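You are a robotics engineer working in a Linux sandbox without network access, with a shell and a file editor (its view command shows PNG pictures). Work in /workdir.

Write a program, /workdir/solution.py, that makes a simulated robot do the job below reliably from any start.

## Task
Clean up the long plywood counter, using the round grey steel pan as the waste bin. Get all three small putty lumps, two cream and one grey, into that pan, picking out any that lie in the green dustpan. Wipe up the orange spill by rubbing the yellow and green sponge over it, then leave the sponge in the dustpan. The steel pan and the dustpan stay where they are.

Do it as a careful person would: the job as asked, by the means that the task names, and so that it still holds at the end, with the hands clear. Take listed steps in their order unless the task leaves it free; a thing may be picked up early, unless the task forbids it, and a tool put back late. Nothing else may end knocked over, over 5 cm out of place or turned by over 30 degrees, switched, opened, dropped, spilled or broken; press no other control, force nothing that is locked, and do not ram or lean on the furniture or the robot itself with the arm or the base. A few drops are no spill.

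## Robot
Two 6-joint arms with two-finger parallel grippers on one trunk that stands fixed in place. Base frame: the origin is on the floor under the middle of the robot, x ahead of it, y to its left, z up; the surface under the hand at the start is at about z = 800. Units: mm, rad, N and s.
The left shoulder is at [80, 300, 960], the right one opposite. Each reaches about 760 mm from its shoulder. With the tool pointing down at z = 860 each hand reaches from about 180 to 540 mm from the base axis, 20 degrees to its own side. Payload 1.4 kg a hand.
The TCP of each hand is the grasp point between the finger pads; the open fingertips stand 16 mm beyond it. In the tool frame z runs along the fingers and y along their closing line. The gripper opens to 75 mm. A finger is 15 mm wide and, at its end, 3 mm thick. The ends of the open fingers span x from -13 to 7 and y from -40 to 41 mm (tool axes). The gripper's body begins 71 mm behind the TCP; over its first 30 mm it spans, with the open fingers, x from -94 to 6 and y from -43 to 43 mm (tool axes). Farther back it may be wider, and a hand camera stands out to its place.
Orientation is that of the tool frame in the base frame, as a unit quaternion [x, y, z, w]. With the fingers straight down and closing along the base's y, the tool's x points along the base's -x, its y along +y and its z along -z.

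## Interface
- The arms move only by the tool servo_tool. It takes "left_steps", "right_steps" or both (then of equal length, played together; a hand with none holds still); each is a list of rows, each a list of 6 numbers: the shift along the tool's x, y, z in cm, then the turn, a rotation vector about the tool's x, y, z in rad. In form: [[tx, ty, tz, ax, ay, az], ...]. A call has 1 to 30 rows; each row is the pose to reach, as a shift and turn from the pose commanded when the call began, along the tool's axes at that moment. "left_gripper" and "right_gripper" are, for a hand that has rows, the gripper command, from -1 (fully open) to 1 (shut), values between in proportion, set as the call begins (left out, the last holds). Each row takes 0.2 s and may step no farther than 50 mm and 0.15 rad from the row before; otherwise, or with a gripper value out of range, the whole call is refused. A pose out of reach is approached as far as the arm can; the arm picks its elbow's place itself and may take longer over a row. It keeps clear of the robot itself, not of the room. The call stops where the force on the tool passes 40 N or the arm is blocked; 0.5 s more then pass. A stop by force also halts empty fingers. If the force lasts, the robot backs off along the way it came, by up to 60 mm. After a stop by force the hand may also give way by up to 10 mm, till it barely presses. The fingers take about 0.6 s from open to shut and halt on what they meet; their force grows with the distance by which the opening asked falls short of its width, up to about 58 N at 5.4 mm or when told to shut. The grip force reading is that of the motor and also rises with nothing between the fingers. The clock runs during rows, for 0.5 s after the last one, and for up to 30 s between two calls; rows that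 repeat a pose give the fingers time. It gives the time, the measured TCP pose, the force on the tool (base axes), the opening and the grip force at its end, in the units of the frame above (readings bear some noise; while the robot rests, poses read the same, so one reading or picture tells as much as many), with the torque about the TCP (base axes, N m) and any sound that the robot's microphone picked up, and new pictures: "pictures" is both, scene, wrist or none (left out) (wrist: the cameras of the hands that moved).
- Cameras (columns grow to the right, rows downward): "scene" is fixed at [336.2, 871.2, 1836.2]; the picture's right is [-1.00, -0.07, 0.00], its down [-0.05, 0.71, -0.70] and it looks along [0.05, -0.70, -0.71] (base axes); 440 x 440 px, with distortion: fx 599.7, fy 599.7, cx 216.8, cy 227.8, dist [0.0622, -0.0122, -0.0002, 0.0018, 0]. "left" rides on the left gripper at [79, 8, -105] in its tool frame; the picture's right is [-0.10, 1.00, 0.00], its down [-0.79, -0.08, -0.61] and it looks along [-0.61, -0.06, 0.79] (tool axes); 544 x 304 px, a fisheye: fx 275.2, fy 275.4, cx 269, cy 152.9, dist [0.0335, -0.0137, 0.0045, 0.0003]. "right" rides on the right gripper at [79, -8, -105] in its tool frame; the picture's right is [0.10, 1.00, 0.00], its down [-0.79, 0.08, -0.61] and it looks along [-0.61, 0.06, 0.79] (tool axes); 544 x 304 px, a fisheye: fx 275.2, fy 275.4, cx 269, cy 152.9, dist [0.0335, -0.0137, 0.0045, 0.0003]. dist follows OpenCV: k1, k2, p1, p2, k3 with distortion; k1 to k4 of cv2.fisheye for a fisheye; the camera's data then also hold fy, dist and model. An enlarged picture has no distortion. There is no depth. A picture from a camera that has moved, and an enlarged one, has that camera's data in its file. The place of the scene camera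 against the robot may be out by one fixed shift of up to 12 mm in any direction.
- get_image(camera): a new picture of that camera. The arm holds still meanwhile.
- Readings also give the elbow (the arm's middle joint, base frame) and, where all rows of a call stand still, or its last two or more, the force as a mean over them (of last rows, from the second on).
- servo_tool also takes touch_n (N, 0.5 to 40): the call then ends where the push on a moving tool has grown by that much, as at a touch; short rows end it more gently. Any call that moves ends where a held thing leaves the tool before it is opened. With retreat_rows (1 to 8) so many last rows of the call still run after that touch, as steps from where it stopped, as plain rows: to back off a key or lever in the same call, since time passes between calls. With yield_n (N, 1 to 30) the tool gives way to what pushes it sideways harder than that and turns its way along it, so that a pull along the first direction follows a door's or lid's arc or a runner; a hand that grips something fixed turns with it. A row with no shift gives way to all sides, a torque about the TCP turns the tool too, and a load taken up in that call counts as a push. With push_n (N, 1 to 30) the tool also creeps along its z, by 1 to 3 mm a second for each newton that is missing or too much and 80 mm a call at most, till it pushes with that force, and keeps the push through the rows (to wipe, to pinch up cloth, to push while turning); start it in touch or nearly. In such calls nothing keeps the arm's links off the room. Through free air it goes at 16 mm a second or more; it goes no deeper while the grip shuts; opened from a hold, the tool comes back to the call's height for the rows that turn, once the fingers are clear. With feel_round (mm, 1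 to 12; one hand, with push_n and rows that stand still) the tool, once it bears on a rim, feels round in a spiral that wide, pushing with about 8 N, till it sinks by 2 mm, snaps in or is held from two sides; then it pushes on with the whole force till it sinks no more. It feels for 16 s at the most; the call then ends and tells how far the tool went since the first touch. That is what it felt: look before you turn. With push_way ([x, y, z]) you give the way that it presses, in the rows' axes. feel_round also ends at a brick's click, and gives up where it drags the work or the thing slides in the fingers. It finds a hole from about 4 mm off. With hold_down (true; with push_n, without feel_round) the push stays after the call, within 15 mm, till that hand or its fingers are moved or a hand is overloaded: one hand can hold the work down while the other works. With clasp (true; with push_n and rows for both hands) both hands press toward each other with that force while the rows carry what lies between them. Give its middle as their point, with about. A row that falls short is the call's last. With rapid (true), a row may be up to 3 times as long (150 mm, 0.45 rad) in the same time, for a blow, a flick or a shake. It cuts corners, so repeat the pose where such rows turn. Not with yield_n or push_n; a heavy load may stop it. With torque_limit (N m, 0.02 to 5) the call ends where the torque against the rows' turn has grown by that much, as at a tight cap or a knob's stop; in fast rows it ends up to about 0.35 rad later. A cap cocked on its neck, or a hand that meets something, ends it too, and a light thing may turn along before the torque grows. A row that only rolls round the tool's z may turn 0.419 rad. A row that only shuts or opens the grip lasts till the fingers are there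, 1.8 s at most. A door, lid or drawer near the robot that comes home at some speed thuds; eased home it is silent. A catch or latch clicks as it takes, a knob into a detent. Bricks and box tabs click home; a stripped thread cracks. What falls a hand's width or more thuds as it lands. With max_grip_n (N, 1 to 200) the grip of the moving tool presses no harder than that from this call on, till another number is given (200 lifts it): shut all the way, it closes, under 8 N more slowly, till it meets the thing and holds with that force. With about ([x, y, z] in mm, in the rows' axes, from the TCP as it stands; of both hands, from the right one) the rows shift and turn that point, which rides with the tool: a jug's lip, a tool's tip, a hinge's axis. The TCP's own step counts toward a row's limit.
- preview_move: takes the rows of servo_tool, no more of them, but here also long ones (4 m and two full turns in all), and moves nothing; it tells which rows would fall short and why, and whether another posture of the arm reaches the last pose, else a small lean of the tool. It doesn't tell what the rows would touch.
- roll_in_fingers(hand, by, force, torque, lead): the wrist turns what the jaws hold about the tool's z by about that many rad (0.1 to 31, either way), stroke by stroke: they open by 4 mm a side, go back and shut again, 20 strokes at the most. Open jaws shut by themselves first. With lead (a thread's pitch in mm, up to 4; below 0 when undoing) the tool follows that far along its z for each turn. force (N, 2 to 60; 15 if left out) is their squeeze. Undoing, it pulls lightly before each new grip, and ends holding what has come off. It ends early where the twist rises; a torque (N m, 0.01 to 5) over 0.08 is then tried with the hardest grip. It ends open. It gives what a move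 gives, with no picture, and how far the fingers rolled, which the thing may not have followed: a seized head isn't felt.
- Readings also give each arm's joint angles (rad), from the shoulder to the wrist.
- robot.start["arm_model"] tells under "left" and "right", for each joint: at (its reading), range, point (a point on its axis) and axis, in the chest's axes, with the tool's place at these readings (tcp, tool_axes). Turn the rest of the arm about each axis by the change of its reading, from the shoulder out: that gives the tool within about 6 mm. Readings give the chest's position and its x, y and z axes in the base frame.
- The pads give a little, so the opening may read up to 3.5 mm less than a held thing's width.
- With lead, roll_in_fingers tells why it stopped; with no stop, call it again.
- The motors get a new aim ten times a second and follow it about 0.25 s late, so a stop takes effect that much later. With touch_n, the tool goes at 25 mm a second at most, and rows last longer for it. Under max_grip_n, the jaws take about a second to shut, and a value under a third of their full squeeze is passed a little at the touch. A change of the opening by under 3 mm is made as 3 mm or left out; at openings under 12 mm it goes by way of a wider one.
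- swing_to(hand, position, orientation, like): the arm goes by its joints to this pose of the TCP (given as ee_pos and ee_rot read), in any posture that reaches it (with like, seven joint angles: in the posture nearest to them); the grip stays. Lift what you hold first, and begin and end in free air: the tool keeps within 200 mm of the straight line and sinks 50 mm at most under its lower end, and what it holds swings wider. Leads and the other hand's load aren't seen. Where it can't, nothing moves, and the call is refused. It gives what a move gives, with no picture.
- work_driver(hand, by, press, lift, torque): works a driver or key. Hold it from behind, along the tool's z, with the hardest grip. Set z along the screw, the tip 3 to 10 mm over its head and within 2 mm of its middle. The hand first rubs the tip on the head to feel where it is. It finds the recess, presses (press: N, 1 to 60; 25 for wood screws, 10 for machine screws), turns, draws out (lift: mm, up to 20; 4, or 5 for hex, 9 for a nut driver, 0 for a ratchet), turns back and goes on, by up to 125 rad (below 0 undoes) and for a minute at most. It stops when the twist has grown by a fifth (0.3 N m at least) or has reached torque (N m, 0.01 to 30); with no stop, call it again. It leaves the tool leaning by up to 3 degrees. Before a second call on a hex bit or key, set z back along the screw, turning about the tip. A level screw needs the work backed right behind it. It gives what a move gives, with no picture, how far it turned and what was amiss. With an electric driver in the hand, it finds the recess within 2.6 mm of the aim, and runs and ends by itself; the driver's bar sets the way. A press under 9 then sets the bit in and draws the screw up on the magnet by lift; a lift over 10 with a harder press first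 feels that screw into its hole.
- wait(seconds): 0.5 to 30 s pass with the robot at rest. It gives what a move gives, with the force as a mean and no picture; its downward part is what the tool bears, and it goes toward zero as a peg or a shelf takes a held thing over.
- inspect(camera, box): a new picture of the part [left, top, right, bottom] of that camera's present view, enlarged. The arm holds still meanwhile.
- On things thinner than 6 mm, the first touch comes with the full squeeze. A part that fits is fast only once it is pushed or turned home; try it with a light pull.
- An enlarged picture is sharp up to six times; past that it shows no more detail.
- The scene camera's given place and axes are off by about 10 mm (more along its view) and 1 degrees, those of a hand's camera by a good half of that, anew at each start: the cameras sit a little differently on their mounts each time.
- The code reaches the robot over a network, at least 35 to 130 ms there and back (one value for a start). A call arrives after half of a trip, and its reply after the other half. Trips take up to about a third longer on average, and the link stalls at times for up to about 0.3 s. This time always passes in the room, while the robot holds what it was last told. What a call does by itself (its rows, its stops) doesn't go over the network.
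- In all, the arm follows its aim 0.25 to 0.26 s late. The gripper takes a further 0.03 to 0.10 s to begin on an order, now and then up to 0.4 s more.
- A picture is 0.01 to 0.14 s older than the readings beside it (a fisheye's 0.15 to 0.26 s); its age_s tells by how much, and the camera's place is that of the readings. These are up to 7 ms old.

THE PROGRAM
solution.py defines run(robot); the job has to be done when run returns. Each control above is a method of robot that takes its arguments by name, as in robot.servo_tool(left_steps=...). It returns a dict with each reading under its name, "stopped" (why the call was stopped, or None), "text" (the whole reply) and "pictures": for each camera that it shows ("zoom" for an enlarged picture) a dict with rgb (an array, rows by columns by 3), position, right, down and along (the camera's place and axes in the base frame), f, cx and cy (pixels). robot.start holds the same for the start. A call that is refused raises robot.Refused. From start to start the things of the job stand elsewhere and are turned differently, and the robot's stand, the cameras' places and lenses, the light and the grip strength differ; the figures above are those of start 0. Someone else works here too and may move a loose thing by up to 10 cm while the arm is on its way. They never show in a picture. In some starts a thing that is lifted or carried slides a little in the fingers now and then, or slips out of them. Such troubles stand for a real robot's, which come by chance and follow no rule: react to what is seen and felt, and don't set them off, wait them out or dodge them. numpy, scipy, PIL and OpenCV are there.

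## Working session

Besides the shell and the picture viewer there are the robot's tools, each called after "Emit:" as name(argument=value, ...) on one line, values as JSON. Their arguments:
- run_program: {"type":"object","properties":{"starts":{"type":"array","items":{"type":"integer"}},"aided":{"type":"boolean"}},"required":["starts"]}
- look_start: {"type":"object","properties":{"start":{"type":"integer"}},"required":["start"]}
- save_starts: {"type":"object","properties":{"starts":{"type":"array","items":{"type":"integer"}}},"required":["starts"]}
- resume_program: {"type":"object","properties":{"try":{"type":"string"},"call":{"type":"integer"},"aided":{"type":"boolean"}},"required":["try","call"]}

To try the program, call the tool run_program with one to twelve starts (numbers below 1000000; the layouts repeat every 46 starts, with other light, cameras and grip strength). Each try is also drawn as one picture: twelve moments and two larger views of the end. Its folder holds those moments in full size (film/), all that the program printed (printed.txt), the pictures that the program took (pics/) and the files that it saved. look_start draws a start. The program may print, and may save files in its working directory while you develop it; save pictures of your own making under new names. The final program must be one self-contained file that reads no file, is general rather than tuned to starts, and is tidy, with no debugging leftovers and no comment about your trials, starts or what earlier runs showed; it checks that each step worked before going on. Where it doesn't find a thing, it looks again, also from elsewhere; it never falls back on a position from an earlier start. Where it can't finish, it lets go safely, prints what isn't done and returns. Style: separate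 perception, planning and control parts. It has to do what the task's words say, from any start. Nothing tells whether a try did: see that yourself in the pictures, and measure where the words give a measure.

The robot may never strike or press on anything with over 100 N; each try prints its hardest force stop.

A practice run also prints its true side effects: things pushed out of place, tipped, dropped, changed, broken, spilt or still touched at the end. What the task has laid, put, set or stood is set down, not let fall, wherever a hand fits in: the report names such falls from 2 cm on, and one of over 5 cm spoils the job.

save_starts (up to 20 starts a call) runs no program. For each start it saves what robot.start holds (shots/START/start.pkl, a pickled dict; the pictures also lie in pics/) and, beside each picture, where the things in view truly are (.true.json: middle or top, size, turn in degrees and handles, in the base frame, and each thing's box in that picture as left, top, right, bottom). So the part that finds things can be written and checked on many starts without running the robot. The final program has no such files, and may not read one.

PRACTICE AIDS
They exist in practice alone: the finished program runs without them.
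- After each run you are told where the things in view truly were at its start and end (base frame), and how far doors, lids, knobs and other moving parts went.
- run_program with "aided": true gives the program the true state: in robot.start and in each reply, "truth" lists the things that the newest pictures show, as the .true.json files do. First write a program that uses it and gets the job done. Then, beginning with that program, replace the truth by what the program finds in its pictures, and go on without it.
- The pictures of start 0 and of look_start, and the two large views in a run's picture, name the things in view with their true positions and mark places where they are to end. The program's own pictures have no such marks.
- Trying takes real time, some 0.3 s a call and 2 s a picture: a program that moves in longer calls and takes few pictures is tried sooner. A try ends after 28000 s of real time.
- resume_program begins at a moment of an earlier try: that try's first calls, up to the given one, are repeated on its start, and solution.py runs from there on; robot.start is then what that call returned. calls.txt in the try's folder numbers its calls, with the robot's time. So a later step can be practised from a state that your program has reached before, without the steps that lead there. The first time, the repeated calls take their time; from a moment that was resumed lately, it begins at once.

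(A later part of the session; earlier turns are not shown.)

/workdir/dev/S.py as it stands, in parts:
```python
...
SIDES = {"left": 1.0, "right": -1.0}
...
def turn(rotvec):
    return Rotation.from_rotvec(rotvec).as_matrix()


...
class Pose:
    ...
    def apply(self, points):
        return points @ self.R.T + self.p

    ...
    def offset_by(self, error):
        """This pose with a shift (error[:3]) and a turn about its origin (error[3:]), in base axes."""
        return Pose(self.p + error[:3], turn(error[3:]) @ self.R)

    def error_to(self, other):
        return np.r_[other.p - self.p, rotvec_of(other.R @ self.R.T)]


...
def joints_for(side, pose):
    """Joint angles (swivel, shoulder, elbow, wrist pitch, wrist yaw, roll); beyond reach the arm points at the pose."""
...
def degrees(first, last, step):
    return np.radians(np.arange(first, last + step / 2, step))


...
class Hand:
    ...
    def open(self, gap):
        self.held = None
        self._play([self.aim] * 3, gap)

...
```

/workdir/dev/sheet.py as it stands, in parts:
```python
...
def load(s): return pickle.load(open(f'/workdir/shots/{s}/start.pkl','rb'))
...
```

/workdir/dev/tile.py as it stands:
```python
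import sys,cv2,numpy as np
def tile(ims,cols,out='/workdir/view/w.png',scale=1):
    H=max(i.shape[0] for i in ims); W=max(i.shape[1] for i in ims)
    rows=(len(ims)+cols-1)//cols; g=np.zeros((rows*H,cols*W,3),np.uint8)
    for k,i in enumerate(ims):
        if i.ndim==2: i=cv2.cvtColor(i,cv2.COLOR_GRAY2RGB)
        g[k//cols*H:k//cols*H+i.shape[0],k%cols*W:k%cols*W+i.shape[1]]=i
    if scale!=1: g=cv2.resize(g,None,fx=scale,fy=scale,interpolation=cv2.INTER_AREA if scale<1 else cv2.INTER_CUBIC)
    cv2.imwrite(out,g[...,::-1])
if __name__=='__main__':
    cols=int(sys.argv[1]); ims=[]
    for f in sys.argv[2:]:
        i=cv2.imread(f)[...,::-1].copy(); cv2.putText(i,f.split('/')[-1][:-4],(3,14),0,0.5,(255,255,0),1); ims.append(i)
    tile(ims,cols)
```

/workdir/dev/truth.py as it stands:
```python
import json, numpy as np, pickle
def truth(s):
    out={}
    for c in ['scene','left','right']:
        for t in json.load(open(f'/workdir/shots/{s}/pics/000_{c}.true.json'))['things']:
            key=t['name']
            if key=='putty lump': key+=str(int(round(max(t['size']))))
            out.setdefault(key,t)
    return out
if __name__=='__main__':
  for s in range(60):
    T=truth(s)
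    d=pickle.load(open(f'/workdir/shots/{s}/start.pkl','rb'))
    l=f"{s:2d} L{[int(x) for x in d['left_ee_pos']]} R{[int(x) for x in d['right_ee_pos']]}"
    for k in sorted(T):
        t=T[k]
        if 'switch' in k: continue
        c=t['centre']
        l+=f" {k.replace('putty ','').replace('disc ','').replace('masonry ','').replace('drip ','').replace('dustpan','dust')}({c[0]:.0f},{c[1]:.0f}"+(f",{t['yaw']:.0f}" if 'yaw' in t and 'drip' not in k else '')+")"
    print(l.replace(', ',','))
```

```bash
cd /workdir; cat src/e_control.py src/f_job.py dev/truthscene.py dev/logtail.py
```

```text
# =====================================================================================
# Control: one arm with its gripper and camera
# =====================================================================================

LOOKING_GAP = 4.0


class Trouble(Exception):
    """A step did not work as planned."""


def timed(poses, step):
    """Rows along a chain of poses that start and end softly, at most about `step` mm apart."""
    along = np.r_[0, np.cumsum([effort(a, b, step) + 1e-9 for a, b in zip(poses, poses[1:])])]
    count = int(along[-1] * np.pi / 2) + 2
    rows = []
    for distance in along[-1] * (1 - np.cos(np.pi * np.arange(1, count + 1) / count)) / 2:
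        i = min(np.searchsorted(along, distance), len(poses) - 1)
        share = (distance - along[i - 1]) / (along[i] - along[i - 1])
        rows.append(poses[i - 1].offset_by(poses[i - 1].error_to(poses[i]) * share))
    return rows


class Hand:
    """Poses are true ones; `read` is what the motors tell and `aim` is what they were last told."""

    def __init__(self, robot, side):
        self.robot, self.side, self.reading = robot, side, robot.start
        self.aim, self.error, self.held = self.read, np.zeros(6), None
        picture = robot.start["pictures"][side]
        self.lens = Lens(picture)
        self.mount = self.given_mount = self.read.inverse() @ camera_pose(picture)

    @property
    def read(self):
        rotation = Rotation.from_quat(self.reading[f"{self.side}_ee_rot"])
        return Pose(self.reading[f"{self.side}_ee_pos"], rotation.as_matrix())

    @property
    def pose(self):
        return self.read.offset_by(self.error)

    @property
    def aimed_pose(self):
        return self.aim.offset_by(self.error)

    @property
    def gap(self):
        return self.reading[f"{self.side}_finger_gap"]

    def _play(self, aims, gap=None, **options):
        if gap is not None:
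            options[f"{self.side}_gripper"] = float(1 - 2 * min(gap, MAX_GAP) / MAX_GAP)
        for first in range(0, len(aims), 30):
            rows = [within_reach(self.side, aim) for aim in aims[first:first + 30]]
            steps = [self.aim.inverse() @ row for row in rows]
            options[f"{self.side}_steps"] = [np.r_[step.p / 10, rotvec_of(step.R)].tolist() for step in steps]
            self.reading = self.robot.servo_tool(**options)
            self.aim = rows[-1]
            stopped = self.reading["stopped"] or ("out of reach" in self.reading["text"] and "out of reach")
            if stopped:
                self.aim = self.read
                raise Trouble(f"the {self.side} arm stopped: {stopped}")

    def follow(self, poses, step=30.0, gap=None):
        self._play(timed([self.aim] + [pose.offset_by(-self.error) for pose in poses], step), gap)

    def nudge(self, way, step=12.0):
        self._play(timed([self.aim, self.aim.offset_by(way)], step))

    def settle(self, goal, tolerance=1.5, tries=4):
        """Work off what the soft joints leave between the hand and the goal."""
        for _ in range(tries):
            miss = self.pose.error_to(goal)
            if np.linalg.norm(miss[:3]) < tolerance:
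                break
            self.nudge(miss)

    def lower(self, goal):
        """Go down to the goal, bearing only lightly on whatever is met; tells how far above it the hand ends."""
        self.nudge(self.pose.error_to(goal), 8.0)
        for _ in range(2):
            miss = self.pose.error_to(goal)
            distance = np.linalg.norm(miss[:3])
            if distance > 1.5:
                self.nudge(miss * min(1, 3.5 / distance))
        return self.pose.p[2] - goal.p[2]

    def squeeze(self, force):
        self._play([self.aim], 0, max_grip_n=force)

    def open(self, gap):
        self.held = None
        self._play([self.aim] * 3, gap)

    def picture(self):
        self.reading = self.robot.wait(seconds=0.5)
        return self.robot.get_image(camera=self.side)["pictures"][self.side]

    def view(self, picture):
        read = camera_pose(picture) @ self.given_mount.inverse()
        load = [self.held.points] if self.held else []
        return View(self.side, picture["rgb"], self.lens, self.mount, read, self.error, self.gap, load)


# =====================================================================================
# The job
# =====================================================================================

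# Where the left hand looks from, as (x, y, z, yaw, pitch); the right hand's places are their mirror images.
VIEWPOINTS = [(270, 330, 1000, 0, -4), (460, 360, 990, 0, 14), (460, 260, 990, -65, 5),
              (460, 120, 990, -15, 18), (390, 150, 1000, 55, 0), (270, 130, 1000, 0, -4)]
REST = (270, 380, 1000, 0, 0)
GRIP_FORCE = {"sponge": 16.0, "cream lump": 22.0, "grey lump": 22.0}


def station(side, x, y, z, yaw, pitch):
    return Pose([x, y * SIDES[side], z], attitude(np.radians(yaw) * SIDES[side], np.radians(pitch)))


class Job:
    def __init__(self, robot):
        self.robot = robot
        self.hands = {side: Hand(robot, side) for side in SIDES}
        self.counter, self.scene = None, Scene()
        self.located = []

    # ---- moving and looking

    def planner(self, hand, moving=None):
        return Planner(hand.side, hand.error, self.scene, moving)

    def go(self, hand, goal, gap=None, moving=None):
        """Travel to the goal, over whatever is in the way."""
        body = np.vstack([hand_points(max(hand.gap, gap or 0))] + ([hand.held.points] if hand.held else []))
        hand.follow(self.planner(hand, moving).route(hand.aimed_pose, goal, body), gap=gap)
        self.check_hold(hand)

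    def rest(self, hand):
        self.go(hand, station(hand.side, *REST))

    def look(self, hand):
        view = hand.view(hand.picture())
        if self.counter:
            self.counter.locate(view)
            hand.error = view.error.copy()
        return view

    def tour(self, hand):
        views = []
        for viewpoint in VIEWPOINTS:
            self.go(hand, station(hand.side, *viewpoint), gap=LOOKING_GAP)
            views.append(self.look(hand))
        self.rest(hand)
        return views

    def first_survey(self):
        views = []
        for hand in self.hands.values():
            hand.follow([hand.pose.shifted(UP * 100)])
            picture = hand.picture()
            pictures = [self.robot.start["pictures"][hand.side], picture]
            hand.mount = calibrate_mount(hand.lens, hand.given_mount, pictures) or hand.mount
            views.append(hand.view(picture))
        for hand in self.hands.values():
            views += self.tour(hand)
        self.counter = Counter(views)
        for view in views:
            self.hands[view.side].error = view.error.copy()
        self.scene.update(views, self.counter)

    def survey(self):
        self.scene.update([view for hand in self.hands.values() for view in self.tour(hand)], self.counter)

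    # ---- taking and letting go

    def check_hold(self, hand):
        if hand.held and hand.gap < 0.3 * hand.held.size[1]:
            kind, hand.held = hand.held.kind, None
            raise Trouble(f"the {kind} is not in the fingers")

    def refind(self, hand, thing):
        """Look at the thing again and note where it is now; tells whether it has moved."""
        seen = self.scene.find_again(thing, [self.look(hand)])
        if seen is None:
            raise Trouble(f"the {thing.kind} is not where it was")
        moved = np.linalg.norm(seen.pose.p - thing.pose.p) > 10 or abs(np.sin(seen.yaw - thing.yaw)) > 0.35
        thing.pose = seen.pose
        return moved

    def pick(self, hand, thing, plan):
        for _ in range(4):
            _, grasp = plan(self.planner(hand, thing))
            if grasp is None:
                raise Trouble(f"there is no way to take the {thing.kind}")
            self.go(hand, grasp.pose.shifted(UP * HOVER), gap=grasp.opening)
            if self.refind(hand, thing):
                continue
            above = (thing.pose @ grasp.held.pose.inverse()).shifted(UP * (thing.size[2] + 7 - TIP_HEIGHT[thing.kind]))
            hand.settle(above, 2.0)
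            if not self.refind(hand, thing):
                break
        else:
            raise Trouble(f"the {thing.kind} does not stay in one place")
        goal = thing.pose @ grasp.held.pose.inverse()
        if hand.lower(goal) > 0.6 * thing.size[2]:
            raise Trouble(f"the fingers did not get down beside the {thing.kind}")
        hand.squeeze(GRIP_FORCE[thing.kind])
        hand.held = thing.at(hand.pose.inverse() @ thing.pose)
        self.scene.take(thing)
        hand.follow([goal.shifted(UP * 40)], step=15)
        self.check_hold(hand)

    def put(self, hand, container, plan):
        """Set the held thing down in the container; gives the thing as it was let go."""
        for looks in range(4):
            planner = self.planner(hand)
            _, release = plan(planner)
            if release is None:
                raise Trouble(f"there is no way into the {container.kind}")
            if looks and not moved:
                break
            self.go(hand, planner.lookout(release))
            moved = self.refind(hand, container)
        else:
            raise Trouble(f"the {container.kind} does not stay in one place")
        self.go(hand, release.raised(1.15))
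        for share in (0.9, 0.5):
            hand.settle(release.raised(share), 2.5, 3)
        hand.lower(release.pose)
        self.check_hold(hand)
        placed = hand.held.at(hand.pose @ hand.held.pose)
        hand.open(release.opening)
        hand.follow([release.raised(0.3).shifted(UP * 8), release.raised(1.3)], step=15)
        return placed

    # ---- the steps

    def bin_lump(self, lump):
        side = min(SIDES, key=lambda side: np.linalg.norm(lump.pose.p - arm_base(side)))
        hand = self.hands[side]
        for other in self.hands.values():
            if other is not hand:
                self.rest(other)
        self.pick(hand, lump, lambda planner: planner.lump_grasp(lump))
        self.scene.binned.append(self.put(hand, self.scene.pan, lambda planner: planner.pan_release(hand.held, hand.gap)))

    def rub(self, hand, depth):
        _, lanes = self.planner(hand).strokes(hand.held)
        if lanes is None:
            raise Trouble("there is no way to the spill")
        self.go(hand, lanes[0][0].shifted(UP * 30))
        self.look(hand)
        for start, end in lanes:
            start, end = (pose.shifted(-UP * depth) for pose in (start, end))
            hand.follow([start], step=12)
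            for _ in range(2):
                hand.follow([end, start, end, start], step=25)
                self.check_hold(hand)
        hand.follow([lanes[-1][0].shifted(UP * 40)], step=15)

    def do(self):
        self.first_survey()
        for lump in sorted(self.scene.lumps, key=lambda lump: lump.size[0]):
            self.bin_lump(lump)
        left, hand = self.hands["left"], self.hands["right"]
        self.rest(left)
        self.survey()
        sponge = self.scene.sponge
        self.pick(hand, sponge, lambda planner: planner.sponge_grasp(sponge, True))
        self.rub(hand, 11)
        self.go(hand, Pose([400, -250, 930], hand.pose.R))
        for viewpoint in VIEWPOINTS[2], VIEWPOINTS[5]:
            self.go(left, station("left", *viewpoint))
            self.look(left)
        self.rest(left)
        self.put(hand, self.scene.dustpan, lambda planner: planner.dustpan_release(hand.held))
        for viewpoint in VIEWPOINTS[1], VIEWPOINTS[0]:
            self.go(hand, station("right", *viewpoint), gap=LOOKING_GAP)
            self.look(hand)
        self.rest(hand)


def run(robot):
    try:
        Job(robot).do()
    except Trouble as trouble:
        print("Not done:", trouble)

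TRUTH={}
def _note(r):
    for t in r.get('truth',[]):
        k=t['name']
        if k=='putty lump': k+=str(min((36,50,70),key=lambda n:abs(n-max(t['size']))))
        TRUTH[k]=t
def _thing(k):
    t=TRUTH[k]; c=t['centre']
    if k=='sponge':
        q=np.array(t['corners']); e=max((q[1]-q[0])[:2],(q[2]-q[1])[:2],key=np.linalg.norm); return SPONGE.at(lying(c[0],c[1],np.arctan2(e[1],e[0])))
    y=np.radians(t.get('yaw',0))
    if k=='drip pan': return PAN.at(lying(c[0],c[1]))
    if k=='dustpan': return DUSTPAN.at(lying(c[0],c[1],y)@Pose([38,0,0],np.eye(3)))
    n=int(k[-2:]); return lump_model('grey lump' if n==36 else 'cream lump',n).at(lying(c[0],c[1],y,t['foot_top_z'][0]))
class Scene:
    def __init__(s): s.pan=s.dustpan=s.sponge=None; s.lumps=[]; s.binned=[]; s.clutter=np.zeros((0,3))
    @property
    def things(s): return [t for t in [s.pan,s.dustpan,s.sponge]+s.lumps+s.binned if t]
    def update(s,views,counter):
        s.pan,s.dustpan,s.sponge=map(_thing,('drip pan','dustpan','sponge'))
        s.lumps=[l for l in (_thing(f'putty lump{n}') for n in (70,50,36)) if not in_pan(s.pan,l.pose.p)]
        off=np.r_[np.array(TRUTH['dustpan']['centre'][:2])-[462,-270],0]
        s.spill=np.vstack([ring(r,800) for r in (20,43)])+[390,60,0]+off
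        s.clutter=np.vstack([np.vstack([ring(r,z) for r in (20,40,61) for z in (900,916)])+[476,451,0]+off, lying(423+off[0],536+off[1],np.radians(-58)).apply(fill_solid(box_corners((-145,105),(-35,35),(0,75))))])
    def take(s,t):
        s.lumps=[l for l in s.lumps if l is not t]
        if t is s.sponge: s.sponge=None
    def find_again(s,t,views):
        n=_thing({'pan':'drip pan','sponge':'sponge','dustpan':'dustpan'}.get(t.kind) or f'putty lump{t.size[0]:.0f}')
        if np.cos(n.yaw-t.yaw)<0: n.pose=n.pose@Pose([0,0,0],turn(UP*np.pi))
        return n

import pickle as _pickle, sys as _sys
np.set_printoptions(precision=1,suppress=True,linewidth=200)
_TXT=[]; _VIEWS=[]
def _say(*a): _TXT.append(' '.join(map(str,a)))
class _Logged:
    def __init__(s,r):
        s.r=r; s.start=r.start; s.Refused=r.Refused; s.log=[('start',{},r.start)]
        if '_note' in globals(): _note(r.start)
    def __getattr__(s,name):
        f=getattr(s.r,name)
        def g(**k):
            r=f(**k); s.log.append((name,k,r))
            if '_note' in globals(): _note(r)
            if r.get('stopped'): _say('STOP',r['stopped'])
            if 'sound' in r.get('text','') : _say('SOUND',[l for l in r['text'].split('\n') if 'sound' in l])
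            return r
        return g
def _wrap(cls,name,after):
    f=getattr(cls,name)
    def g(s,*a,**k):
        n=len(s.robot.log); r=None
        try: r=f(s,*a,**k); return r
        finally: after(s,a,r,len(s.robot.log)-n)
    setattr(cls,name,g)
def _st(h): return f"#{len(h.robot.log)-1} t{h.reading['t']:.0f} {h.side[0]} {h.pose.p} lag {h.aim.p-h.read.p} q3 {h.reading[h.side+'_joint angles'][3]:.2f} gap {h.gap}"
_wrap(Hand,'settle',lambda h,a,r,n:_say('  settle',n,_st(h),'miss',h.pose.error_to(a[0])[:3]))
_wrap(Hand,'follow',lambda h,a,r,n:_say('follow',_st(h),'miss',h.pose.error_to(a[0][-1])[:3]))
_wrap(Hand,'squeeze',lambda h,a,r,n:_say('SQUEEZE',_st(h),h.reading[h.side+'_gripper_force']))
_wrap(Hand,'open',lambda h,a,r,n:_say('OPEN',_st(h)))
_wrap(Hand,'view',lambda h,a,r,n:_VIEWS.append((len(h.robot.log)-1,r,h.gap,h.held and (h.held.kind,h.held.points))))
_wrap(Job,'look',lambda j,a,r,n:r and j.counter and _say(f'  look #{len(j.robot.log)-1} {r.match:.2f}',r.error[:3],np.degrees(r.error[3:])))
_view0=View.__init__
def _slim(): return [dict(call=n,side=v.side,read=(v.read.p,v.read.R),mount=(v.mount.p,v.mount.R),error=v.error,gap=g,held=held) for n,v,g,held in _VIEWS if v]
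_run=run
def run(robot):
    r=_Logged(robot)
    try: _run(r)
    except Exception as e:
        import traceback; _say(traceback.format_exc()); print('CRASH',repr(e))
    finally:
        _pickle.dump(r.log,open('log.pkl','wb')); _pickle.dump(_slim(),open('views.pkl','wb')); open('trace.txt','w').write('\n'.join(_TXT)+'\n')
```

```bash
cd /workdir; for s in 19 15; do echo == $s; tail -12 runs/013_start$s/trace.txt; done; cat dev/lib.py dev/moves.py; ls runs/013_start19 | head -30; ls shots | head -60
```

```text
== 19
  settle 1 #113 t212 r [523.6 134.5 896.6] lag [7.  3.9 4.1] q3 1.07 gap 36.6 miss [1.2 0.7 1.6]
  settle 1 #114 t213 r [534.  143.5 875.2] lag [6.2 2.7 2.3] q3 0.98 gap 36.6 miss [-0.8 -1.2 -1.8]
OPEN #118 t219 r [543.9 151.5 841. ] lag [ 1.9 -0.7 -1.2] q3 0.91 gap 50.6
follow #119 t222 r [517.9 129.6 915.7] lag [-1.4 -1.6  7.3] q3 1.09 gap 50.6 miss [-1.4 -1.6  7.3]
follow #120 t222 l [269.8 380.  999.1] lag [ 0.2 -0.   0.9] q3 1.79 gap 40.3 miss [ 0.2 -0.   0.9]
follow #121 t224 l [268.  330.2 999. ] lag [ 2.  -0.2  1. ] q3 1.80 gap 16.5 miss [ 2.  -0.2  1. ]
  look #123 0.51 [  0.5  -4.4 -14.7] [ 1.5  1.4 -2.5]
follow #124 t228 l [457.7 359.9 992. ] lag [ 2.3  0.1 -2. ] q3 1.15 gap 3.8 miss [ 2.3  0.1 -2. ]
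  look #126 0.87 [-3.4 -4.7 -1.8] [ 0.1  3.4 -3.1]
follow #127 t234 l [460.6 261.8 992.8] lag [-0.6 -1.8 -2.8] q3 1.08 gap 3.8 miss [-0.6 -1.8 -2.8]
  look #129 0.85 [-0.6  0.3 -1.3] [ 0.4  3.2 -2.8]
follow #130 t238 l [458.9 197.1 988.1] lag [0. 0. 0.] q3 1.12 gap 3.8 miss [  1.1 -77.1   1.9]
== 15
follow #99 t196 r [ 497.2 -320.7  873.1] lag [ 2.8  0.7 -1.6] q3 1.30 gap 64.7 miss [ 2.8  0.7 -1.6]
  look #101 0.82 [-2.4 -3.8  4.9] [-0.3  1.6 -3. ]
  settle 3 #104 t201 r [ 500.6 -320.1  853.5] lag [-2.8  0.4 -3.9] q3 1.32 gap 64.7 miss [-0.6  0.1  1.5]
  look #106 0.78 [-3.3 -4.3  4.5] [ 0.1  1.5 -3. ]
SQUEEZE #110 t211 r [ 504.  -319.8  824.1] lag [ -6.6   0.8 -11.9] q3 1.38 gap 37.4 17.9
follow #111 t213 r [ 496.1 -320.2  853.3] lag [3.9 0.2 8.2] q3 1.32 gap 37.4 miss [3.9 0.2 8.2]
follow #113 t228 r [ 534.3 -136.2  913.5] lag [1.5 3.5 3.9] q3 1.10 gap 36.5 miss [1.5 3.5 3.9]
  look #115 0.76 [ -2.6 -11.7   1.5] [ 1.1  3.2 -2.3]
follow #116 t235 r [606.7 -53.4 916.8] lag [ 0.6  4.7 -2.5] q3 1.03 gap 36.5 miss [ 0.6  4.7 -2.5]
  settle 3 #119 t240 r [612.2 -43.8 892.7] lag [0.  1.9 5.3] q3 1.02 gap 36.5 miss [-0.7  0.6  4.6]
  settle 3 #122 t246 r [619.  -35.8 867.8] lag [-0.6  3.3 -1.3] q3 0.99 gap 36.5 miss [-0.8  1.3  2.3]
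OPEN #126 t252 r [632.9 -20.5 853.7] lag [0. 0. 0.] q3 0.93 gap 50.5
import sys,pickle,glob,time,re; sys.path.insert(0,'/workdir/dev')
import numpy as np
np.set_printoptions(precision=1,suppress=True,linewidth=220)
src=''.join(open(f).read() for f in sorted(glob.glob('/workdir/src/*.py')))
open('/workdir/dev/S.py','w').write(src)
from S import *
from tile import tile
from truth import truth
def start_of(run): return int(run.rstrip('/').split('start')[-1])
def raw_views(run,upto=99):
    L=pickle.load(open(run+'/log.pkl','rb')); d=L[0][2]; V=[]
    for h in SIDES:
        p=d['pictures'][h]; lens=Lens(p); given=Pose(d[h+'_ee_pos'],Rotation.from_quat(d[h+'_ee_rot']).as_matrix()).inverse()@camera_pose(p)
        pics=[]
        for n,k,r in L:
            if h+'_finger_gap' in r: gap=r[h+'_finger_gap']
            if h in r.get('pictures',{}): pics.append((r['pictures'][h],gap))
        pics=pics[:upto]
        m=calibrate_mount(lens,given,[p for p,g in pics[:2]])
        if m is None: print('MOUNT FAIL',run,h); m=given
        for p,g in pics:
            v=View(h,p['rgb'],lens,m,camera_pose(p)@given.inverse(),np.zeros(6),g); v.pic=p; V.append(v)
    return V
SURVEYS=sorted(glob.glob('/workdir/runs/00[78]_start*'),key=start_of)
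import pickle,sys
for run in sys.argv[1:]:
    L=pickle.load(open(run+'/log.pkl','rb')); last={}; print(run)
    for i,(n,k,r) in enumerate(L):
        for t in r.get('truth',[]):
            key=t['name']+(str(min((36,50,70),key=lambda n:abs(n-max(t['size'])))) if t['name']=='putty lump' else '')
            if key in last and max(abs(a-b) for a,b in zip(last[key],t['centre']))>1.5: print(' ',i,key,t['centre'],t.get('yaw'),t.get('tilt'),t.get('foot_top_z'))
            last[key]=t['centre']
calls.txt
film
film.png
log.pkl
pics
printed.txt
solution.py
trace.txt
views.pkl
0
1
10
11
12
13
14
15
16
17
18
19
2
20
21
22
23
24
25
26
27
28
29
3
30
31
32
33
34
35
36
37
38
39
4
40
41
42
43
44
45
46
47
48
49
5
50
51
52
53
54
55
56
57
58
59
6
7
8
9
```

```bash
cd /workdir; python3 - <<'E'
import sys; sys.path.insert(0,'dev')
from lib import *
for s,idx in ((19,130),(15,None)):
    L=pickle.load(open(f'runs/013_start{s}/log.pkl','rb'))
    n,k,r=L[-1]
    print(s,len(L),n,{a:(b if 'steps' not in a else len(b)) for a,b in k.items()}); print(r['text'][:1500])
    for a,b in k.items():
        if 'steps' in a: print(np.array(b)[[0,-1]]*[10,10,10,57,57,57])
    print(L[-2][2]['text'][:900] if 'text' in L[-2][2] else '')
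E
```

```text
19 131 servo_tool {'left_gripper': 0.8933333333333333, 'left_steps': 17}
t: 238.3
left_ee_pos: [459.5, 196.8, 989.4]
left_ee_rot: [0.29, 0.95, 0.017, 0.113]
left_contact_force: [4.4, 1.6, 2.9]
left_moment: [-0.09, 0.0, -0.02]
left_finger_gap: 3.8
left_gripper_force: 0.2
left_joint angles: [0.298, 0.518, 0.0, 1.121, 1.278, 1.604, -0.298]
left_elbow: [203.9, 256.0, 1188.9]
left hand out of reach, approached as far as the arm can: row 10 (row 10: the arm would meet the other arm; short by 12.0 mm and 0.07 rad)
right_ee_pos: [519.2, 128.6, 910.0]
right_ee_rot: [-0.333, 0.84, 0.159, 0.398]
right_contact_force: [4.4, 3.2, -0.5]
right_moment: [0.15, 0.01, 0.06]
right_finger_gap: 50.6
right_gripper_force: 0.0
right_joint angles: [0.749, 0.862, 0.0, 1.091, 0.302, 1.564, -0.002]
right_elbow: [221.1, -150.1, 1131.9]
left joints allow a turn about the tool's z of: [0.0, -2.094]
chest position: [-0.0, 0.1, 959.9]
chest axes: [[1.0, 0.0, 0.0], [0.0, 1.0, 0.0], [0.0, 0.0, 1.0]]
[[  -0.9   -0.5    0.1   -0.1   -0.    -0.4]
 [-126.   -70.8   11.4   -9.5  -12.1  -48.7]]
taken
15 127 servo_tool {'right_gripper': -0.3466666666666667, 'right_steps': 3}
t: 251.5
left_ee_pos: [272.4, 375.0, 1000.2]
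left_ee_rot: [0.005, 1.0, -0.004, 0.014]
left_contact_force: [1.9, -0.8, 0.7]
left_mean force: [1.42, 0.15, 0.33]
left_moment: [-0.03, -0.03, 0.04]
left_finger_gap: 40.6
left_gripper_force: 0.1
left_joint angles: [-0.293, -0.04, 0.0, 1.782, 1.377, 1.555, -0.302]
left_elbow: [69.0, 303.0, 1223.8]
right_ee_pos: [635.5, -8.8, 852.2]
right_ee_rot: [-0.432, 0.794, 0.166, 0.394]
right_contact_force: [4.6, 2.0, 1.1]
right_mean force: [4.8, 1.52, 0.15]
right_moment: [-0.01, 0.03, 0.0]
right_finger_gap: 50.5
right_gripper_force: 0.0
right_joint angles: [0.4, 1.065, 0.0, 0.927, 0.332, 1.196, -0.431]
right_elbow: [291.0, -202.0, 1087.9]
right hand out of reach, approached as far as the arm can: row 1 (row 1: the arm can't take that pose from this posture; short by 0.0 mm and 0.052 rad)
right joints allow a turn about the tool's z of: [2.443, -1.571]
chest position: [0.0, -0.2, 959.9]
chest axes: [[1.0, 0.0, 0.0], [0.0, 1.0, 0.0], [0.0, 0.0, 1.0]]
[[0. 0. 0. 0. 0. 0.]
 [0. 0. 0. 0. 0. 0.]]
t: 249.9
left_ee_pos: [272.4, 375.0, 1000.2]
left_ee_rot: [0.005, 1.0, -0.004, 0.014]
left_contact_force: [1.3, 0.1, 0.9]
left_moment: [-0.01, 0.01, 0.01]
left_finger_gap: 40.6
left_gripper_force: 0.0
left_joint angles: [-0.293, -0.04, 0.0, 1.782, 1.377, 1.555, -0.302]
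left_elbow: [69.0, 303.0, 1223.8]
right_ee_pos: [635.3, -8.5, 851.2]
right_ee_rot: [-0.432, 0.795, 0.165, 0.393]
right_contact_force: [-2.0, -1.5, 3.8]
right_moment: [-0.06, 0.11, 0.01]
right_finger_gap: 36.5
right_gripper_force: 18.5
right_joint angles: [0.401, 1.066, 0.0, 0.927, 0.332, 1.196, -0.431]
right_elbow: [290.9, -202.0, 1086.9]
right joints allow a turn about the tool's z of: [2.443, -1.571]
chest position: [-0.1, -0.2, 959.9]
chest axes: [[1.0, 0.0, 0.0001], [0.0, 1.0, 0.0], [-0.0001, 0.0, 1.0]]
```

```bash
cd /workdir; python3 - <<'E'
import sys; sys.path.insert(0,'dev')
from lib import *
np.set_printoptions(precision=3)
L=pickle.load(open(f'runs/013_start15/log.pkl','rb'))
def rd(r,h): return Pose(r[h+'_ee_pos'],Rotation.from_quat(r[h+'_ee_rot']).as_matrix())
aim=rd(L[0][2],'right')
for i,(n,k,r) in enumerate(L):
    if 'right_steps' in k:
        s=np.array(k['right_steps'][-1]); aim=aim@Pose(s[:3]*10,turn(s[3:]))
        if i>108: print(i,rd(r,'right').error_to(aim),joints_for('right',aim),r['right_joint angles'],r['right_contact_force'],r['right_moment'])
for t in L[-1][2]['truth']: print(t['name'],t['centre'])
for n,k,r in L[::-1]:
    if r.get('truth'):
        for t in r['truth']: print(t['name'],t['centre'])
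        break
E
cat runs/013_start15/printed.txt; python3 dev/moves.py runs/013_start15 runs/013_start3
```

```text
109 [ -2.946   1.257 -11.855  -0.      0.024  -0.   ] [-0.131  0.811  1.381  0.945 -0.002  1.389] [-0.134, 0.784, 0.0, 1.381, 0.949, 1.569, 1.386] [-2.7, -0.6, 4.4] [-0.09, -0.15, 0.03]
110 [ -6.646   0.757 -11.855  -0.      0.038   0.001] [-0.131  0.811  1.381  0.945 -0.002  1.389] [-0.133, 0.785, 0.0, 1.377, 0.939, 1.566, 1.388] [4.4, -0.8, 3.4] [0.05, 0.0, 0.04]
111 [ 3.9    0.208  8.206  0.001 -0.019  0.005] [-0.134  0.739  1.304  1.073  0.003  1.384] [-0.134, 0.749, 0.0, 1.319, 1.066, 1.571, 1.389] [-1.6, 0.5, -2.1] [0.0, -0.01, 0.02]
112 [ 3.988  3.796  6.32   0.008 -0.022  0.011] [ 0.2    0.737  1.15   0.95   0.186 -0.089] [0.195, 0.742, 0.0, 1.161, 0.955, 1.389, -0.086] [6.3, -0.4, -1.7] [0.02, 0.11, 0.03]
113 [ 1.537  3.544  3.874  0.009 -0.014  0.007] [ 0.31   0.737  1.099  0.91   0.247 -0.576] [0.305, 0.742, 0.0, 1.1, 0.918, 1.328, -0.576] [5.0, 0.9, 0.0] [-0.06, 0.04, -0.05]
116 [ 0.628  4.736 -2.468  0.011  0.001  0.01 ] [ 0.372  0.87   1.023  0.482  0.389 -0.451] [0.368, 0.857, 0.0, 1.033, 0.487, 1.192, -0.454] [7.1, 2.8, 1.7] [-0.14, 0.05, -0.01]
117 [ 1.533  3.406 -0.535  0.009 -0.006  0.004] [ 0.382  0.923  1.008  0.436  0.396 -0.442] [0.379, 0.918, 0.0, 1.009, 0.452, 1.18, -0.445] [-2.0, -1.0, -0.9] [-0.04, -0.04, 0.03]
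118 [ 0.738  1.376  0.697  0.006 -0.007  0.002] [ 0.381  0.917  1.014  0.432  0.388 -0.442] [0.38, 0.918, 0.0, 1.007, 0.445, 1.187, -0.442] [-6.8, -3.5, 0.1] [-0.04, -0.06, 0.03]
119 [ 0.044  1.946  5.33   0.007 -0.012  0.007] [ 0.379  0.908  1.024  0.432  0.387 -0.445] [0.377, 0.92, 0.0, 1.018, 0.44, 1.187, -0.445] [-7.1, -1.8, -0.9] [0.04, -0.09, -0.07]
120 [ 0.134  3.211 -0.538  0.006 -0.004  0.003] [ 0.391  0.97   1.003  0.384  0.382 -0.44 ] [0.387, 0.97, 0.0, 0.997, 0.4, 1.19, -0.443] [5.5, 0.9, 0.4] [-0.03, 0.11, 0.03]
121 [ 0.224  2.076 -3.605  0.003  0.002  0.005] [ 0.393  0.984  0.997  0.381  0.379 -0.434] [0.391, 0.974, 0.0, 1.0, 0.386, 1.196, -0.435] [5.7, 1.8, 1.2] [0.02, 0.11, 0.04]
122 [-0.586  3.341 -1.273  0.003 -0.006  0.008] [ 0.39   0.992  0.99   0.388  0.382 -0.437] [0.386, 0.99, 0.0, 0.988, 0.4, 1.192, -0.436] [3.7, 2.0, -0.5] [-0.08, 0.07, -0.06]
123 [ -4.341   1.775 -18.54   -0.013   0.022   0.001] [ 0.406  1.085  0.943  0.332  0.37  -0.43 ] [0.4, 1.058, 0.0, 0.935, 0.342, 1.194, -0.431] [-3.0, -1.3, 3.1] [0.01, 0.05, 0.05]
124 [ -6.482   0.866 -21.447  -0.019   0.036   0.001] [ 0.407  1.091  0.942  0.334  0.368 -0.429] [0.4, 1.061, 0.0, 0.937, 0.33, 1.196, -0.431] [-7.2, -4.3, 3.1] [-0.07, 0.1, -0.04]
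125 [ -8.502  -0.863 -24.567  -0.023   0.046  -0.001] [ 0.407  1.096  0.941  0.337  0.368 -0.428] [0.401, 1.066, 0.0, 0.927, 0.332, 1.196, -0.431] [-2.0, -1.5, 3.8] [-0.06, 0.11, 0.01]
126 [ -8.702  -0.563 -25.567  -0.026   0.047  -0.002] [ 0.407  1.096  0.941  0.337  0.368 -0.428] [0.4, 1.065, 0.0, 0.927, 0.332, 1.196, -0.431] [4.6, 2.0, 1.1] [-0.01, 0.03, 0.0]
putty lump [635.0, -23.0, 818.0]
drip pan [611.0, -33.0, 825.0]
putty lump [596.0, -23.0, 814.0]
putty lump [645.0, -63.0, 811.0]
sponge [464.0, -126.0, 816.0]
dustpan [462.0, -320.0, 832.0]
masonry bit [720.0, 149.0, 805.0]
disc sander switch [426.0, 480.0, 871.0]
disc sander [423.0, 486.0, 856.0]
chalk line reel [373.0, 745.0, 813.0]
putty lump [635.0, -23.0, 818.0]
drip pan [611.0, -33.0, 825.0]
putty lump [596.0, -23.0, 814.0]
putty lump [645.0, -63.0, 811.0]
sponge [464.0, -126.0, 816.0]
dustpan [462.0, -320.0, 832.0]
masonry bit [720.0, 149.0, 805.0]
disc sander switch [426.0, 480.0, 871.0]
disc sander [423.0, 486.0, 856.0]
chalk line reel [373.0, 745.0, 813.0]
Not done: the right arm stopped: out of reach
runs/013_start15
  56 putty lump36 [358.0, 133.0, 839.0] -162.0 1 [831.0, 846.0]
  57 putty lump36 [497.0, 45.0, 895.0] 148.0 23 [881.0, 909.0]
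  60 putty lump36 [594.0, -19.0, 896.0] 148.0 44 [878.0, 913.0]
  61 putty lump36 [600.0, -26.0, 879.0] 147.0 44 [861.0, 897.0]
  62 putty lump36 [599.0, -25.0, 876.0] 147.0 43 [858.0, 893.0]
  63 putty lump36 [605.0, -29.0, 850.0] 147.0 43 [832.0, 867.0]
  64 putty lump36 [608.0, -31.0, 853.0] 147.0 44 [835.0, 871.0]
  65 putty lump36 [619.0, -37.0, 822.0] 147.0 44 [805.0, 840.0]
  67 putty lump36 [626.0, -37.0, 811.0] 166.0 0 [804.0, 818.0]
  82 putty lump50 [508.0, 128.0, 810.0] -87.0 0 [800.0, 820.0]
  83 putty lump50 [505.0, 129.0, 840.0] -87.0 1 [830.0, 851.0]
  84 putty lump50 [522.0, 79.0, 888.0] -50.0 14 [873.0, 904.0]
  87 putty lump50 [598.0, -9.0, 897.0] -51.0 35 [874.0, 920.0]
  88 putty lump50 [599.0, -19.0, 884.0] -51.0 35 [861.0, 906.0]
  89 putty lump50 [599.0, -19.0, 879.0] -51.0 35 [856.0, 902.0]
  90 putty lump50 [598.0, -18.0, 875.0] -51.0 35 [853.0, 898.0]
  91 putty lump50 [608.0, -21.0, 869.0] -51.0 36 [846.0, 892.0]
  92 putty lump50 [608.0, -21.0, 861.0] -51.0 35 [838.0, 884.0]
  93 putty lump50 [614.0, -28.0, 831.0] -51.0 35 [808.0, 853.0]
  94 putty lump50 [614.0, -29.0, 828.0] -51.0 35 [805.0, 850.0]
  96 putty lump50 [607.0, -21.0, 814.0] -64.0 0 [804.0, 824.0]
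  96 putty lump36 [640.0, -38.0, 811.0] 135.0 0 [804.0, 818.0]
  110 putty lump70 [509.0, -320.0, 818.0] -89.0 0 [804.0, 832.0]
  111 putty lump70 [501.0, -320.0, 846.0] -89.0 2 [831.0, 860.0]
  112 putty lump70 [522.0, -186.0, 886.0] 17.0 23 [857.0, 914.0]
  113 putty lump70 [539.0, -135.0, 903.0] 57.0 29 [872.0, 934.0]
  116 putty lump70 [612.0, -46.0, 907.0] 63.0 50 [871.0, 943.0]
  117 putty lump70 [617.0, -35.0, 886.0] 63.0 50 [850.0, 922.0]
  119 putty lump70 [617.0, -35.0, 883.0] 63.0 50 [847.0, 919.0]
  120 putty lump70 [624.0, -29.0, 866.0] 64.0 50 [830.0, 902.0]
  121 putty lump70 [624.0, -27.0, 863.0] 64.0 50 [827.0, 899.0]
  122 putty lump70 [623.0, -27.0, 858.0] 63.0 50 [822.0, 894.0]
  123 putty lump70 [637.0, -17.0, 844.0] 65.0 52 [807.0, 880.0]
  123 putty lump36 [647.0, -31.0, 811.0] 134.0 0 [804.0, 818.0]
  125 putty lump36 [650.0, -29.0, 811.0] 134.0 1 [804.0, 819.0]
  126 putty lump70 [635.0, -23.0, 818.0] 57.0 0 [804.0, 832.0]
  126 putty lump50 [596.0, -23.0, 814.0] -88.0 0 [804.0, 824.0]
  126 putty lump36 [645.0, -63.0, 811.0] -127.0 0 [804.0, 818.0]
runs/013_start3
  59 putty lump36 [338.0, 100.0, 838.0] -42.0 1 [830.0, 845.0]
  60 putty lump36 [470.0, 34.0, 900.0] -29.0 22 [887.0, 914.0]
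  63 putty lump36 [569.0, -21.0, 898.0] -32.0 41 [881.0, 915.0]
  64 putty lump36 [578.0, -23.0, 880.0] -32.0 41 [863.0, 897.0]
  65 putty lump36 [587.0, -28.0, 853.0] -32.0 41 [836.0, 870.0]
  66 putty lump36 [597.0, -33.0, 820.0] -32.0 42 [802.0, 837.0]
  67 putty lump36 [606.0, -36.0, 811.0] -41.0 0 [804.0, 818.0]
  81 putty lump50 [439.0, 159.0, 810.0] 84.0 0 [800.0, 820.0]
  82 putty lump50 [436.0, 160.0, 842.0] 83.0 1 [831.0, 852.0]
  83 putty lump50 [465.0, 55.0, 898.0] 148.0 20 [880.0, 916.0]
  86 putty lump50 [558.0, -11.0, 901.0] 148.0 38 [878.0, 924.0]
  87 putty lump50 [567.0, -17.0, 886.0] 148.0 38 [863.0, 909.0]
  88 putty lump50 [572.0, -21.0, 865.0] 148.0 39 [841.0, 888.0]
  89 putty lump50 [579.0, -26.0, 834.0] 148.0 38 [811.0, 858.0]
  90 putty lump50 [582.0, -29.0, 838.0] 148.0 39 [814.0, 861.0]
  91 putty lump50 [582.0, -29.0, 836.0] 148.0 39 [812.0, 860.0]
  92 putty lump50 [598.0, -34.0, 814.0] 131.0 0 [804.0, 824.0]
  92 putty lump36 [625.0, -27.0, 811.0] -69.0 0 [804.0, 818.0]
  104 putty lump70 [504.0, -320.0, 818.0] -90.0 1 [804.0, 832.0]
  105 putty lump70 [498.0, -319.0, 842.0] -90.0 2 [828.0, 857.0]
  106 putty lump70 [494.0, -122.0, 886.0] 14.0 16 [862.0, 910.0]
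  107 putty lump70 [492.0, -98.0, 892.0] 27.0 18 [867.0, 916.0]
  110 putty lump70 [591.0, -47.0, 896.0] 29.0 37 [863.0, 928.0]
  111 putty lump70 [599.0, -43.0, 878.0] 29.0 38 [846.0, 911.0]
  112 putty lump70 [609.0, -38.0, 858.0] 29.0 39 [825.0, 891.0]
  113 putty lump70 [609.0, -38.0, 855.0] 29.0 39 [822.0, 888.0]
  114 putty lump70 [618.0, -34.0, 836.0] 29.0 39 [803.0, 869.0]
  114 drip pan [600.0, -30.0, 825.0] -44.0 0 [800.0, 851.0]
  114 putty lump50 [619.0, -23.0, 814.0] 140.0 2 [804.0, 825.0]
  114 putty lump36 [642.0, -14.0, 812.0] -55.0 3 [804.0, 819.0]
  116 putty lump50 [622.0, -22.0, 814.0] 139.0 2 [803.0, 825.0]
  116 putty lump36 [645.0, -13.0, 812.0] -55.0 5 [804.0, 820.0]
  117 putty lump70 [608.0, -43.0, 827.0] 23.0 29 [796.0, 857.0]
  170 sponge [416.0, -108.0, 817.0] None None None
  171 sponge [415.0, -109.0, 846.0] None None None
  172 sponge [442.0, 20.0, 845.0] None None None
  175 sponge [444.0, 26.0, 817.0] None None None
  176 sponge [431.0, 20.0, 816.0] None None None
  178 sponge [425.0, 37.0, 816.0] None None None
  179 sponge [408.0, 45.0, 816.0] None None None
  181 sponge [416.0, 55.0, 853.0] None None None
  182 sponge [402.0, -238.0, 917.0] None None None
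  190 sponge [440.0, -388.0, 911.0] None None None
  191 sponge [445.0, -396.0, 910.0] None None None
  194 sponge [499.0, -308.0, 907.0] None None None
  195 sponge [503.0, -308.0, 890.0] None None None
  196 sponge [499.0, -308.0, 884.0] None None None
  197 sponge [501.0, -308.0, 858.0] None None None
  198 sponge [499.0, -308.0, 821.0] None None None
```

```bash
cd /workdir; ls runs/013_start15/film runs/013_start15/pics | head -60; python3 - <<'E'
import sys; sys.path.insert(0,'dev')
from lib import *
# true held-lump centre against the believed one
for s in (15,3,0,12,34,19,28,32):
    run=f'runs/013_start{s}'
    L=pickle.load(open(run+'/log.pkl','rb')); W=pickle.load(open(run+'/views.pkl','rb'))
    def rd(r,h): return Pose(r[h+'_ee_pos'],Rotation.from_quat(r[h+'_ee_rot']).as_matrix())
    for w in W:
        if w['held'] and 'lump' in w['held'][0]:
            h=w['side']; mid=w['held'][1].mean(0); out=[]
            for i in range(w['call'],len(L)):
                n,k,r=L[i]
                if h+'_gripper' in k: break
                if h+'_ee_pos' not in r: continue
                c=rd(r,h).offset_by(w['error']).apply(mid)
                T=[np.array(t['centre']) for t in r.get('truth',[]) if t['name']=='putty lump']
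                if T: t=min(T,key=lambda t:np.linalg.norm(t-c)); out.append(np.round(t-c))
            print(s,h,round(np.ptp(w['held'][1],axis=0).max()),*[out[j] for j in (0,len(out)//2,-3,-1) if out])
E
```

```text
runs/013_start15/film:
00_0s.png
01_19s.png
02_37s.png
03_57s.png
04_73s.png
05_97s.png
06_109s.png
07_130s.png
08_158s.png
09_190s.png
10_224s.png
11_252s.png

runs/013_start15/pics:
000_left.json
000_left.png
000_right.json
000_right.png
000_scene.json
000_scene.png
003_left.json
003_left.png
007_right.json
007_right.png
010_left.json
010_left.png
014_left.json
014_left.png
018_left.json
018_left.png
022_left.json
022_left.png
026_left.json
026_left.png
030_left.json
030_left.png
035_right.json
035_right.png
039_right.json
039_right.png
043_right.json
043_right.png
047_right.json
047_right.png
051_right.json
051_right.png
055_right.json
055_right.png
062_left.json
062_left.png
066_left.json
066_left.png
076_left.json
076_left.png
092_left.json
092_left.png
099_left.json
099_left.png
109_left.json
15 left 36 [ 1. -1. -3.] [ 1. -0. -3.] [ 1. -1. -3.] [ 2.  1. -3.]
15 left 49 [ 2.  1. -2.] [ 3.  3. -2.] [ 2.  3. -2.] [ 3.  3. -2.]
15 right 70 [-1.  6. -6.] [-0.  5. -6.] [ 1.  4. -6.] [ 0.  4. -5.]
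3 left 36 [ 1.  0. -1.] [ 1.  1. -1.] [ 1.  1. -1.] [ 2.  2. -1.]
3 left 50 [ 1. -1. -0.] [ 2.  0. -1.] [ 2.  0. -1.] [ 1. -2. -1.]
3 right 70 [  1.  -3. -11.] [  0.  -4. -13.] [  1.  -5. -11.] [  0.  -4. -11.]
0 left 36 [0. 1. 1.] [-0.  1. -0.] [ 1.  2. -0.] [ 0.  2. -0.]
0 left 47 [-2.  4. -1.] [-1.  5. -2.] [-1.  5. -2.] [-2.  4. -2.]
0 right 70 [-8. -6. -9.] [-8. -7. -9.] [ -9.  -5. -10.] [ -8.  -6. -10.]
12 left 34 [ 3. -2.  0.] [ 3. -1. -1.] [ 3. -1. -1.] [ 3. -2. -1.]
12 left 50 [-2. -3. -3.] [-2. -4. -3.] [-2. -4. -3.] [-2. -4. -3.]
12 right 69 [3. 1. 1.] [2. 0. 0.] [2. 1. 0.] [3. 0. 1.]
34 left 31 [-4. -4. -1.] [-4. -4. -1.] [-4. -4. -1.] [-5. -5. -2.]
34 left 43 [-4. -0. -1.] [-4.  1. -1.] [-4.  1. -1.] [-4.  0. -1.]
34 right 69 [ 2.  1. -1.] [ 2.  2. -1.] [ 2.  2. -1.] [ 2.  2. -1.]
19 left 34 [-3.  2.  4.] [-3.  2.  4.] [-3.  0.  4.] [-3.  2.  5.]
19 left 47 [ 3.  2. -3.] [ 3.  4. -3.] [ 2.  3. -3.] [ 3.  4. -2.]
19 right 70 [-5. 11.  1.] [-5. 10. -0.] [-5. 10. -0.] [-5. 10.  0.]
28 left 36 [-3.  4. -2.] [-3.  3. -2.] [-2.  5. -2.] [-2.  4. -1.]
28 left 50 [-3. -4.  1.] [-2. -3.  2.] [-3. -3.  1.] [-2. -3.  0.]
28 right 70 [4. 9. 1.] [4. 9. 0.] [3. 9. 1.] [4. 9. 1.]
32 left 35 [-4. -4.  4.] [-5. -4.  4.] [-6. -5.  4.] [-6. -6.  4.]
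32 left 40 [-6. -5.  1.] [-6. -6.  2.] [-6. -6.  2.] [-6. -6.  1.]
32 right 69 [ 5.  1. -3.] [ 6.  1. -3.] [ 5.  0. -3.] [ 5.  1. -3.]
```

View /workdir/runs/013_start15/film.png

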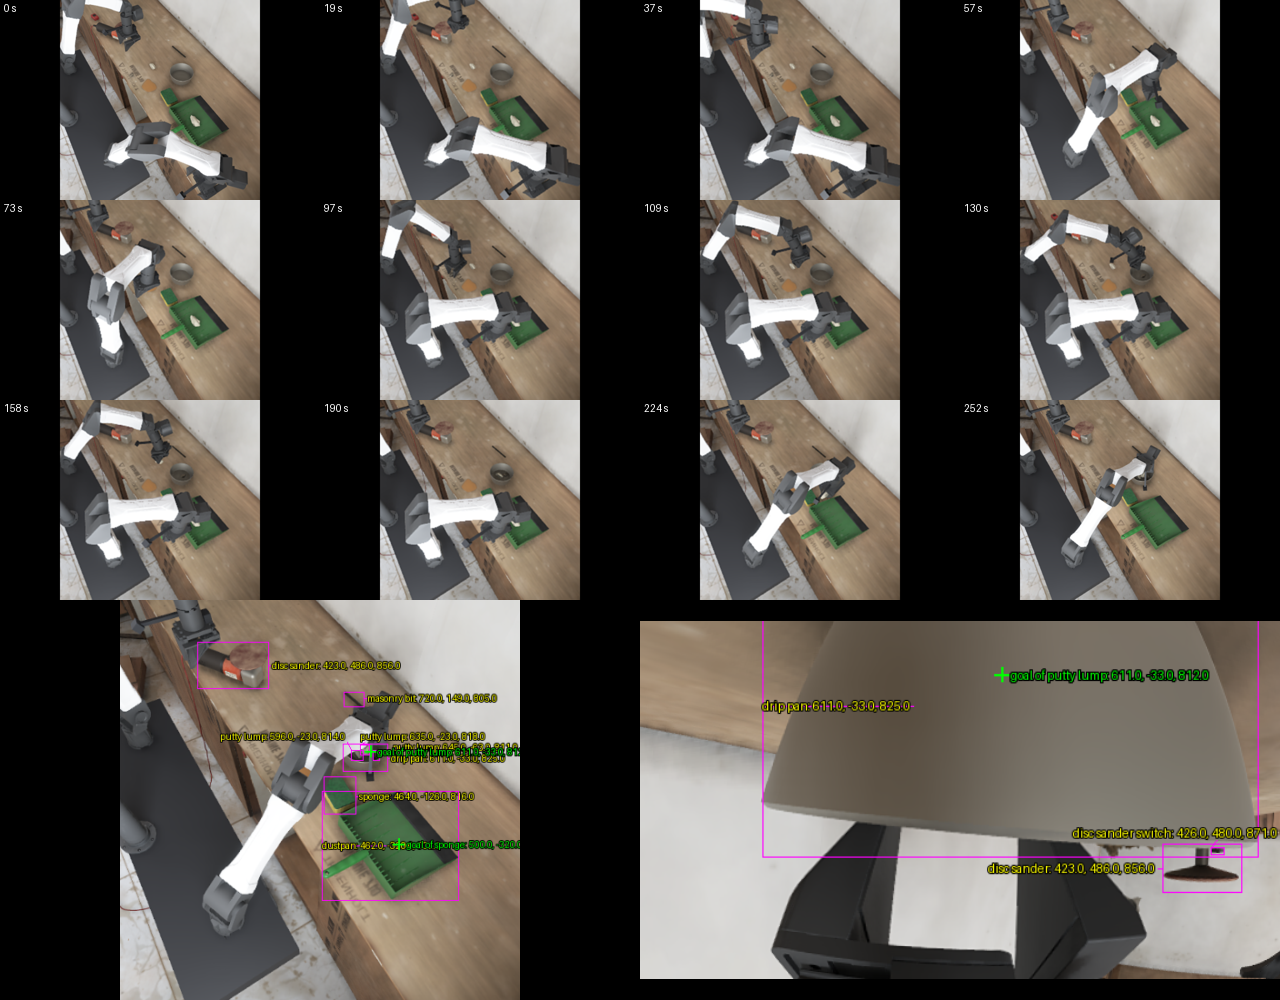

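```bash
cd /workdir; python3 - <<'E'
import sys; sys.path.insert(0,'dev')
from lib import *
np.set_printoptions(precision=0)
def rd(r,h): return Pose(r[h+'_ee_pos'],Rotation.from_quat(r[h+'_ee_rot']).as_matrix())
for s in (15,3,0,12,34,19,28,32):
    L=pickle.load(open(f'runs/013_start{s}/log.pkl','rb'))
    aim={h:rd(L[0][2],h) for h in SIDES}; hist={h:[] for h in SIDES}
    for i,(n,k,r) in enumerate(L):
        for h in SIDES:
            if h+'_steps' in k:
                st=np.array(k[h+'_steps'][-1]); aim[h]=aim[h]@Pose(st[:3]*10,turn(st[3:]))
                q=np.array(r[h+'_joint angles'])[[1,3,4]]
                hist[h].append((joints_for(h,aim[h])[1:4]-q)*1000)
                if h+'_gripper' in k and len(k[h+'_steps'])==3 and not np.any(st):
                    R=rd(r,h).R
                    print(s,h,i,'z',round(rd(r,h).p[2]),'tilt',round(np.degrees(np.arccos(-R[2,2]))),'gap',r[h+'_finger_gap'],*hist[h][-6:])
E
```

```text
15 left 96 z 840 tilt 47 gap 40.6 [ 6. -1. -3.] [ 4.  7. -9.] [  7.   1. -10.] [ 3. -1. -5.] [-2. -4. -1.] [-2. -4. -1.]
15 right 126 z 852 tilt 51 gap 50.5 [10. -3. -5.] [  2.   2. -12.] [ 27.   8. -10.] [30.  5.  4.] [30. 14.  5.] [31. 14.  5.]
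```

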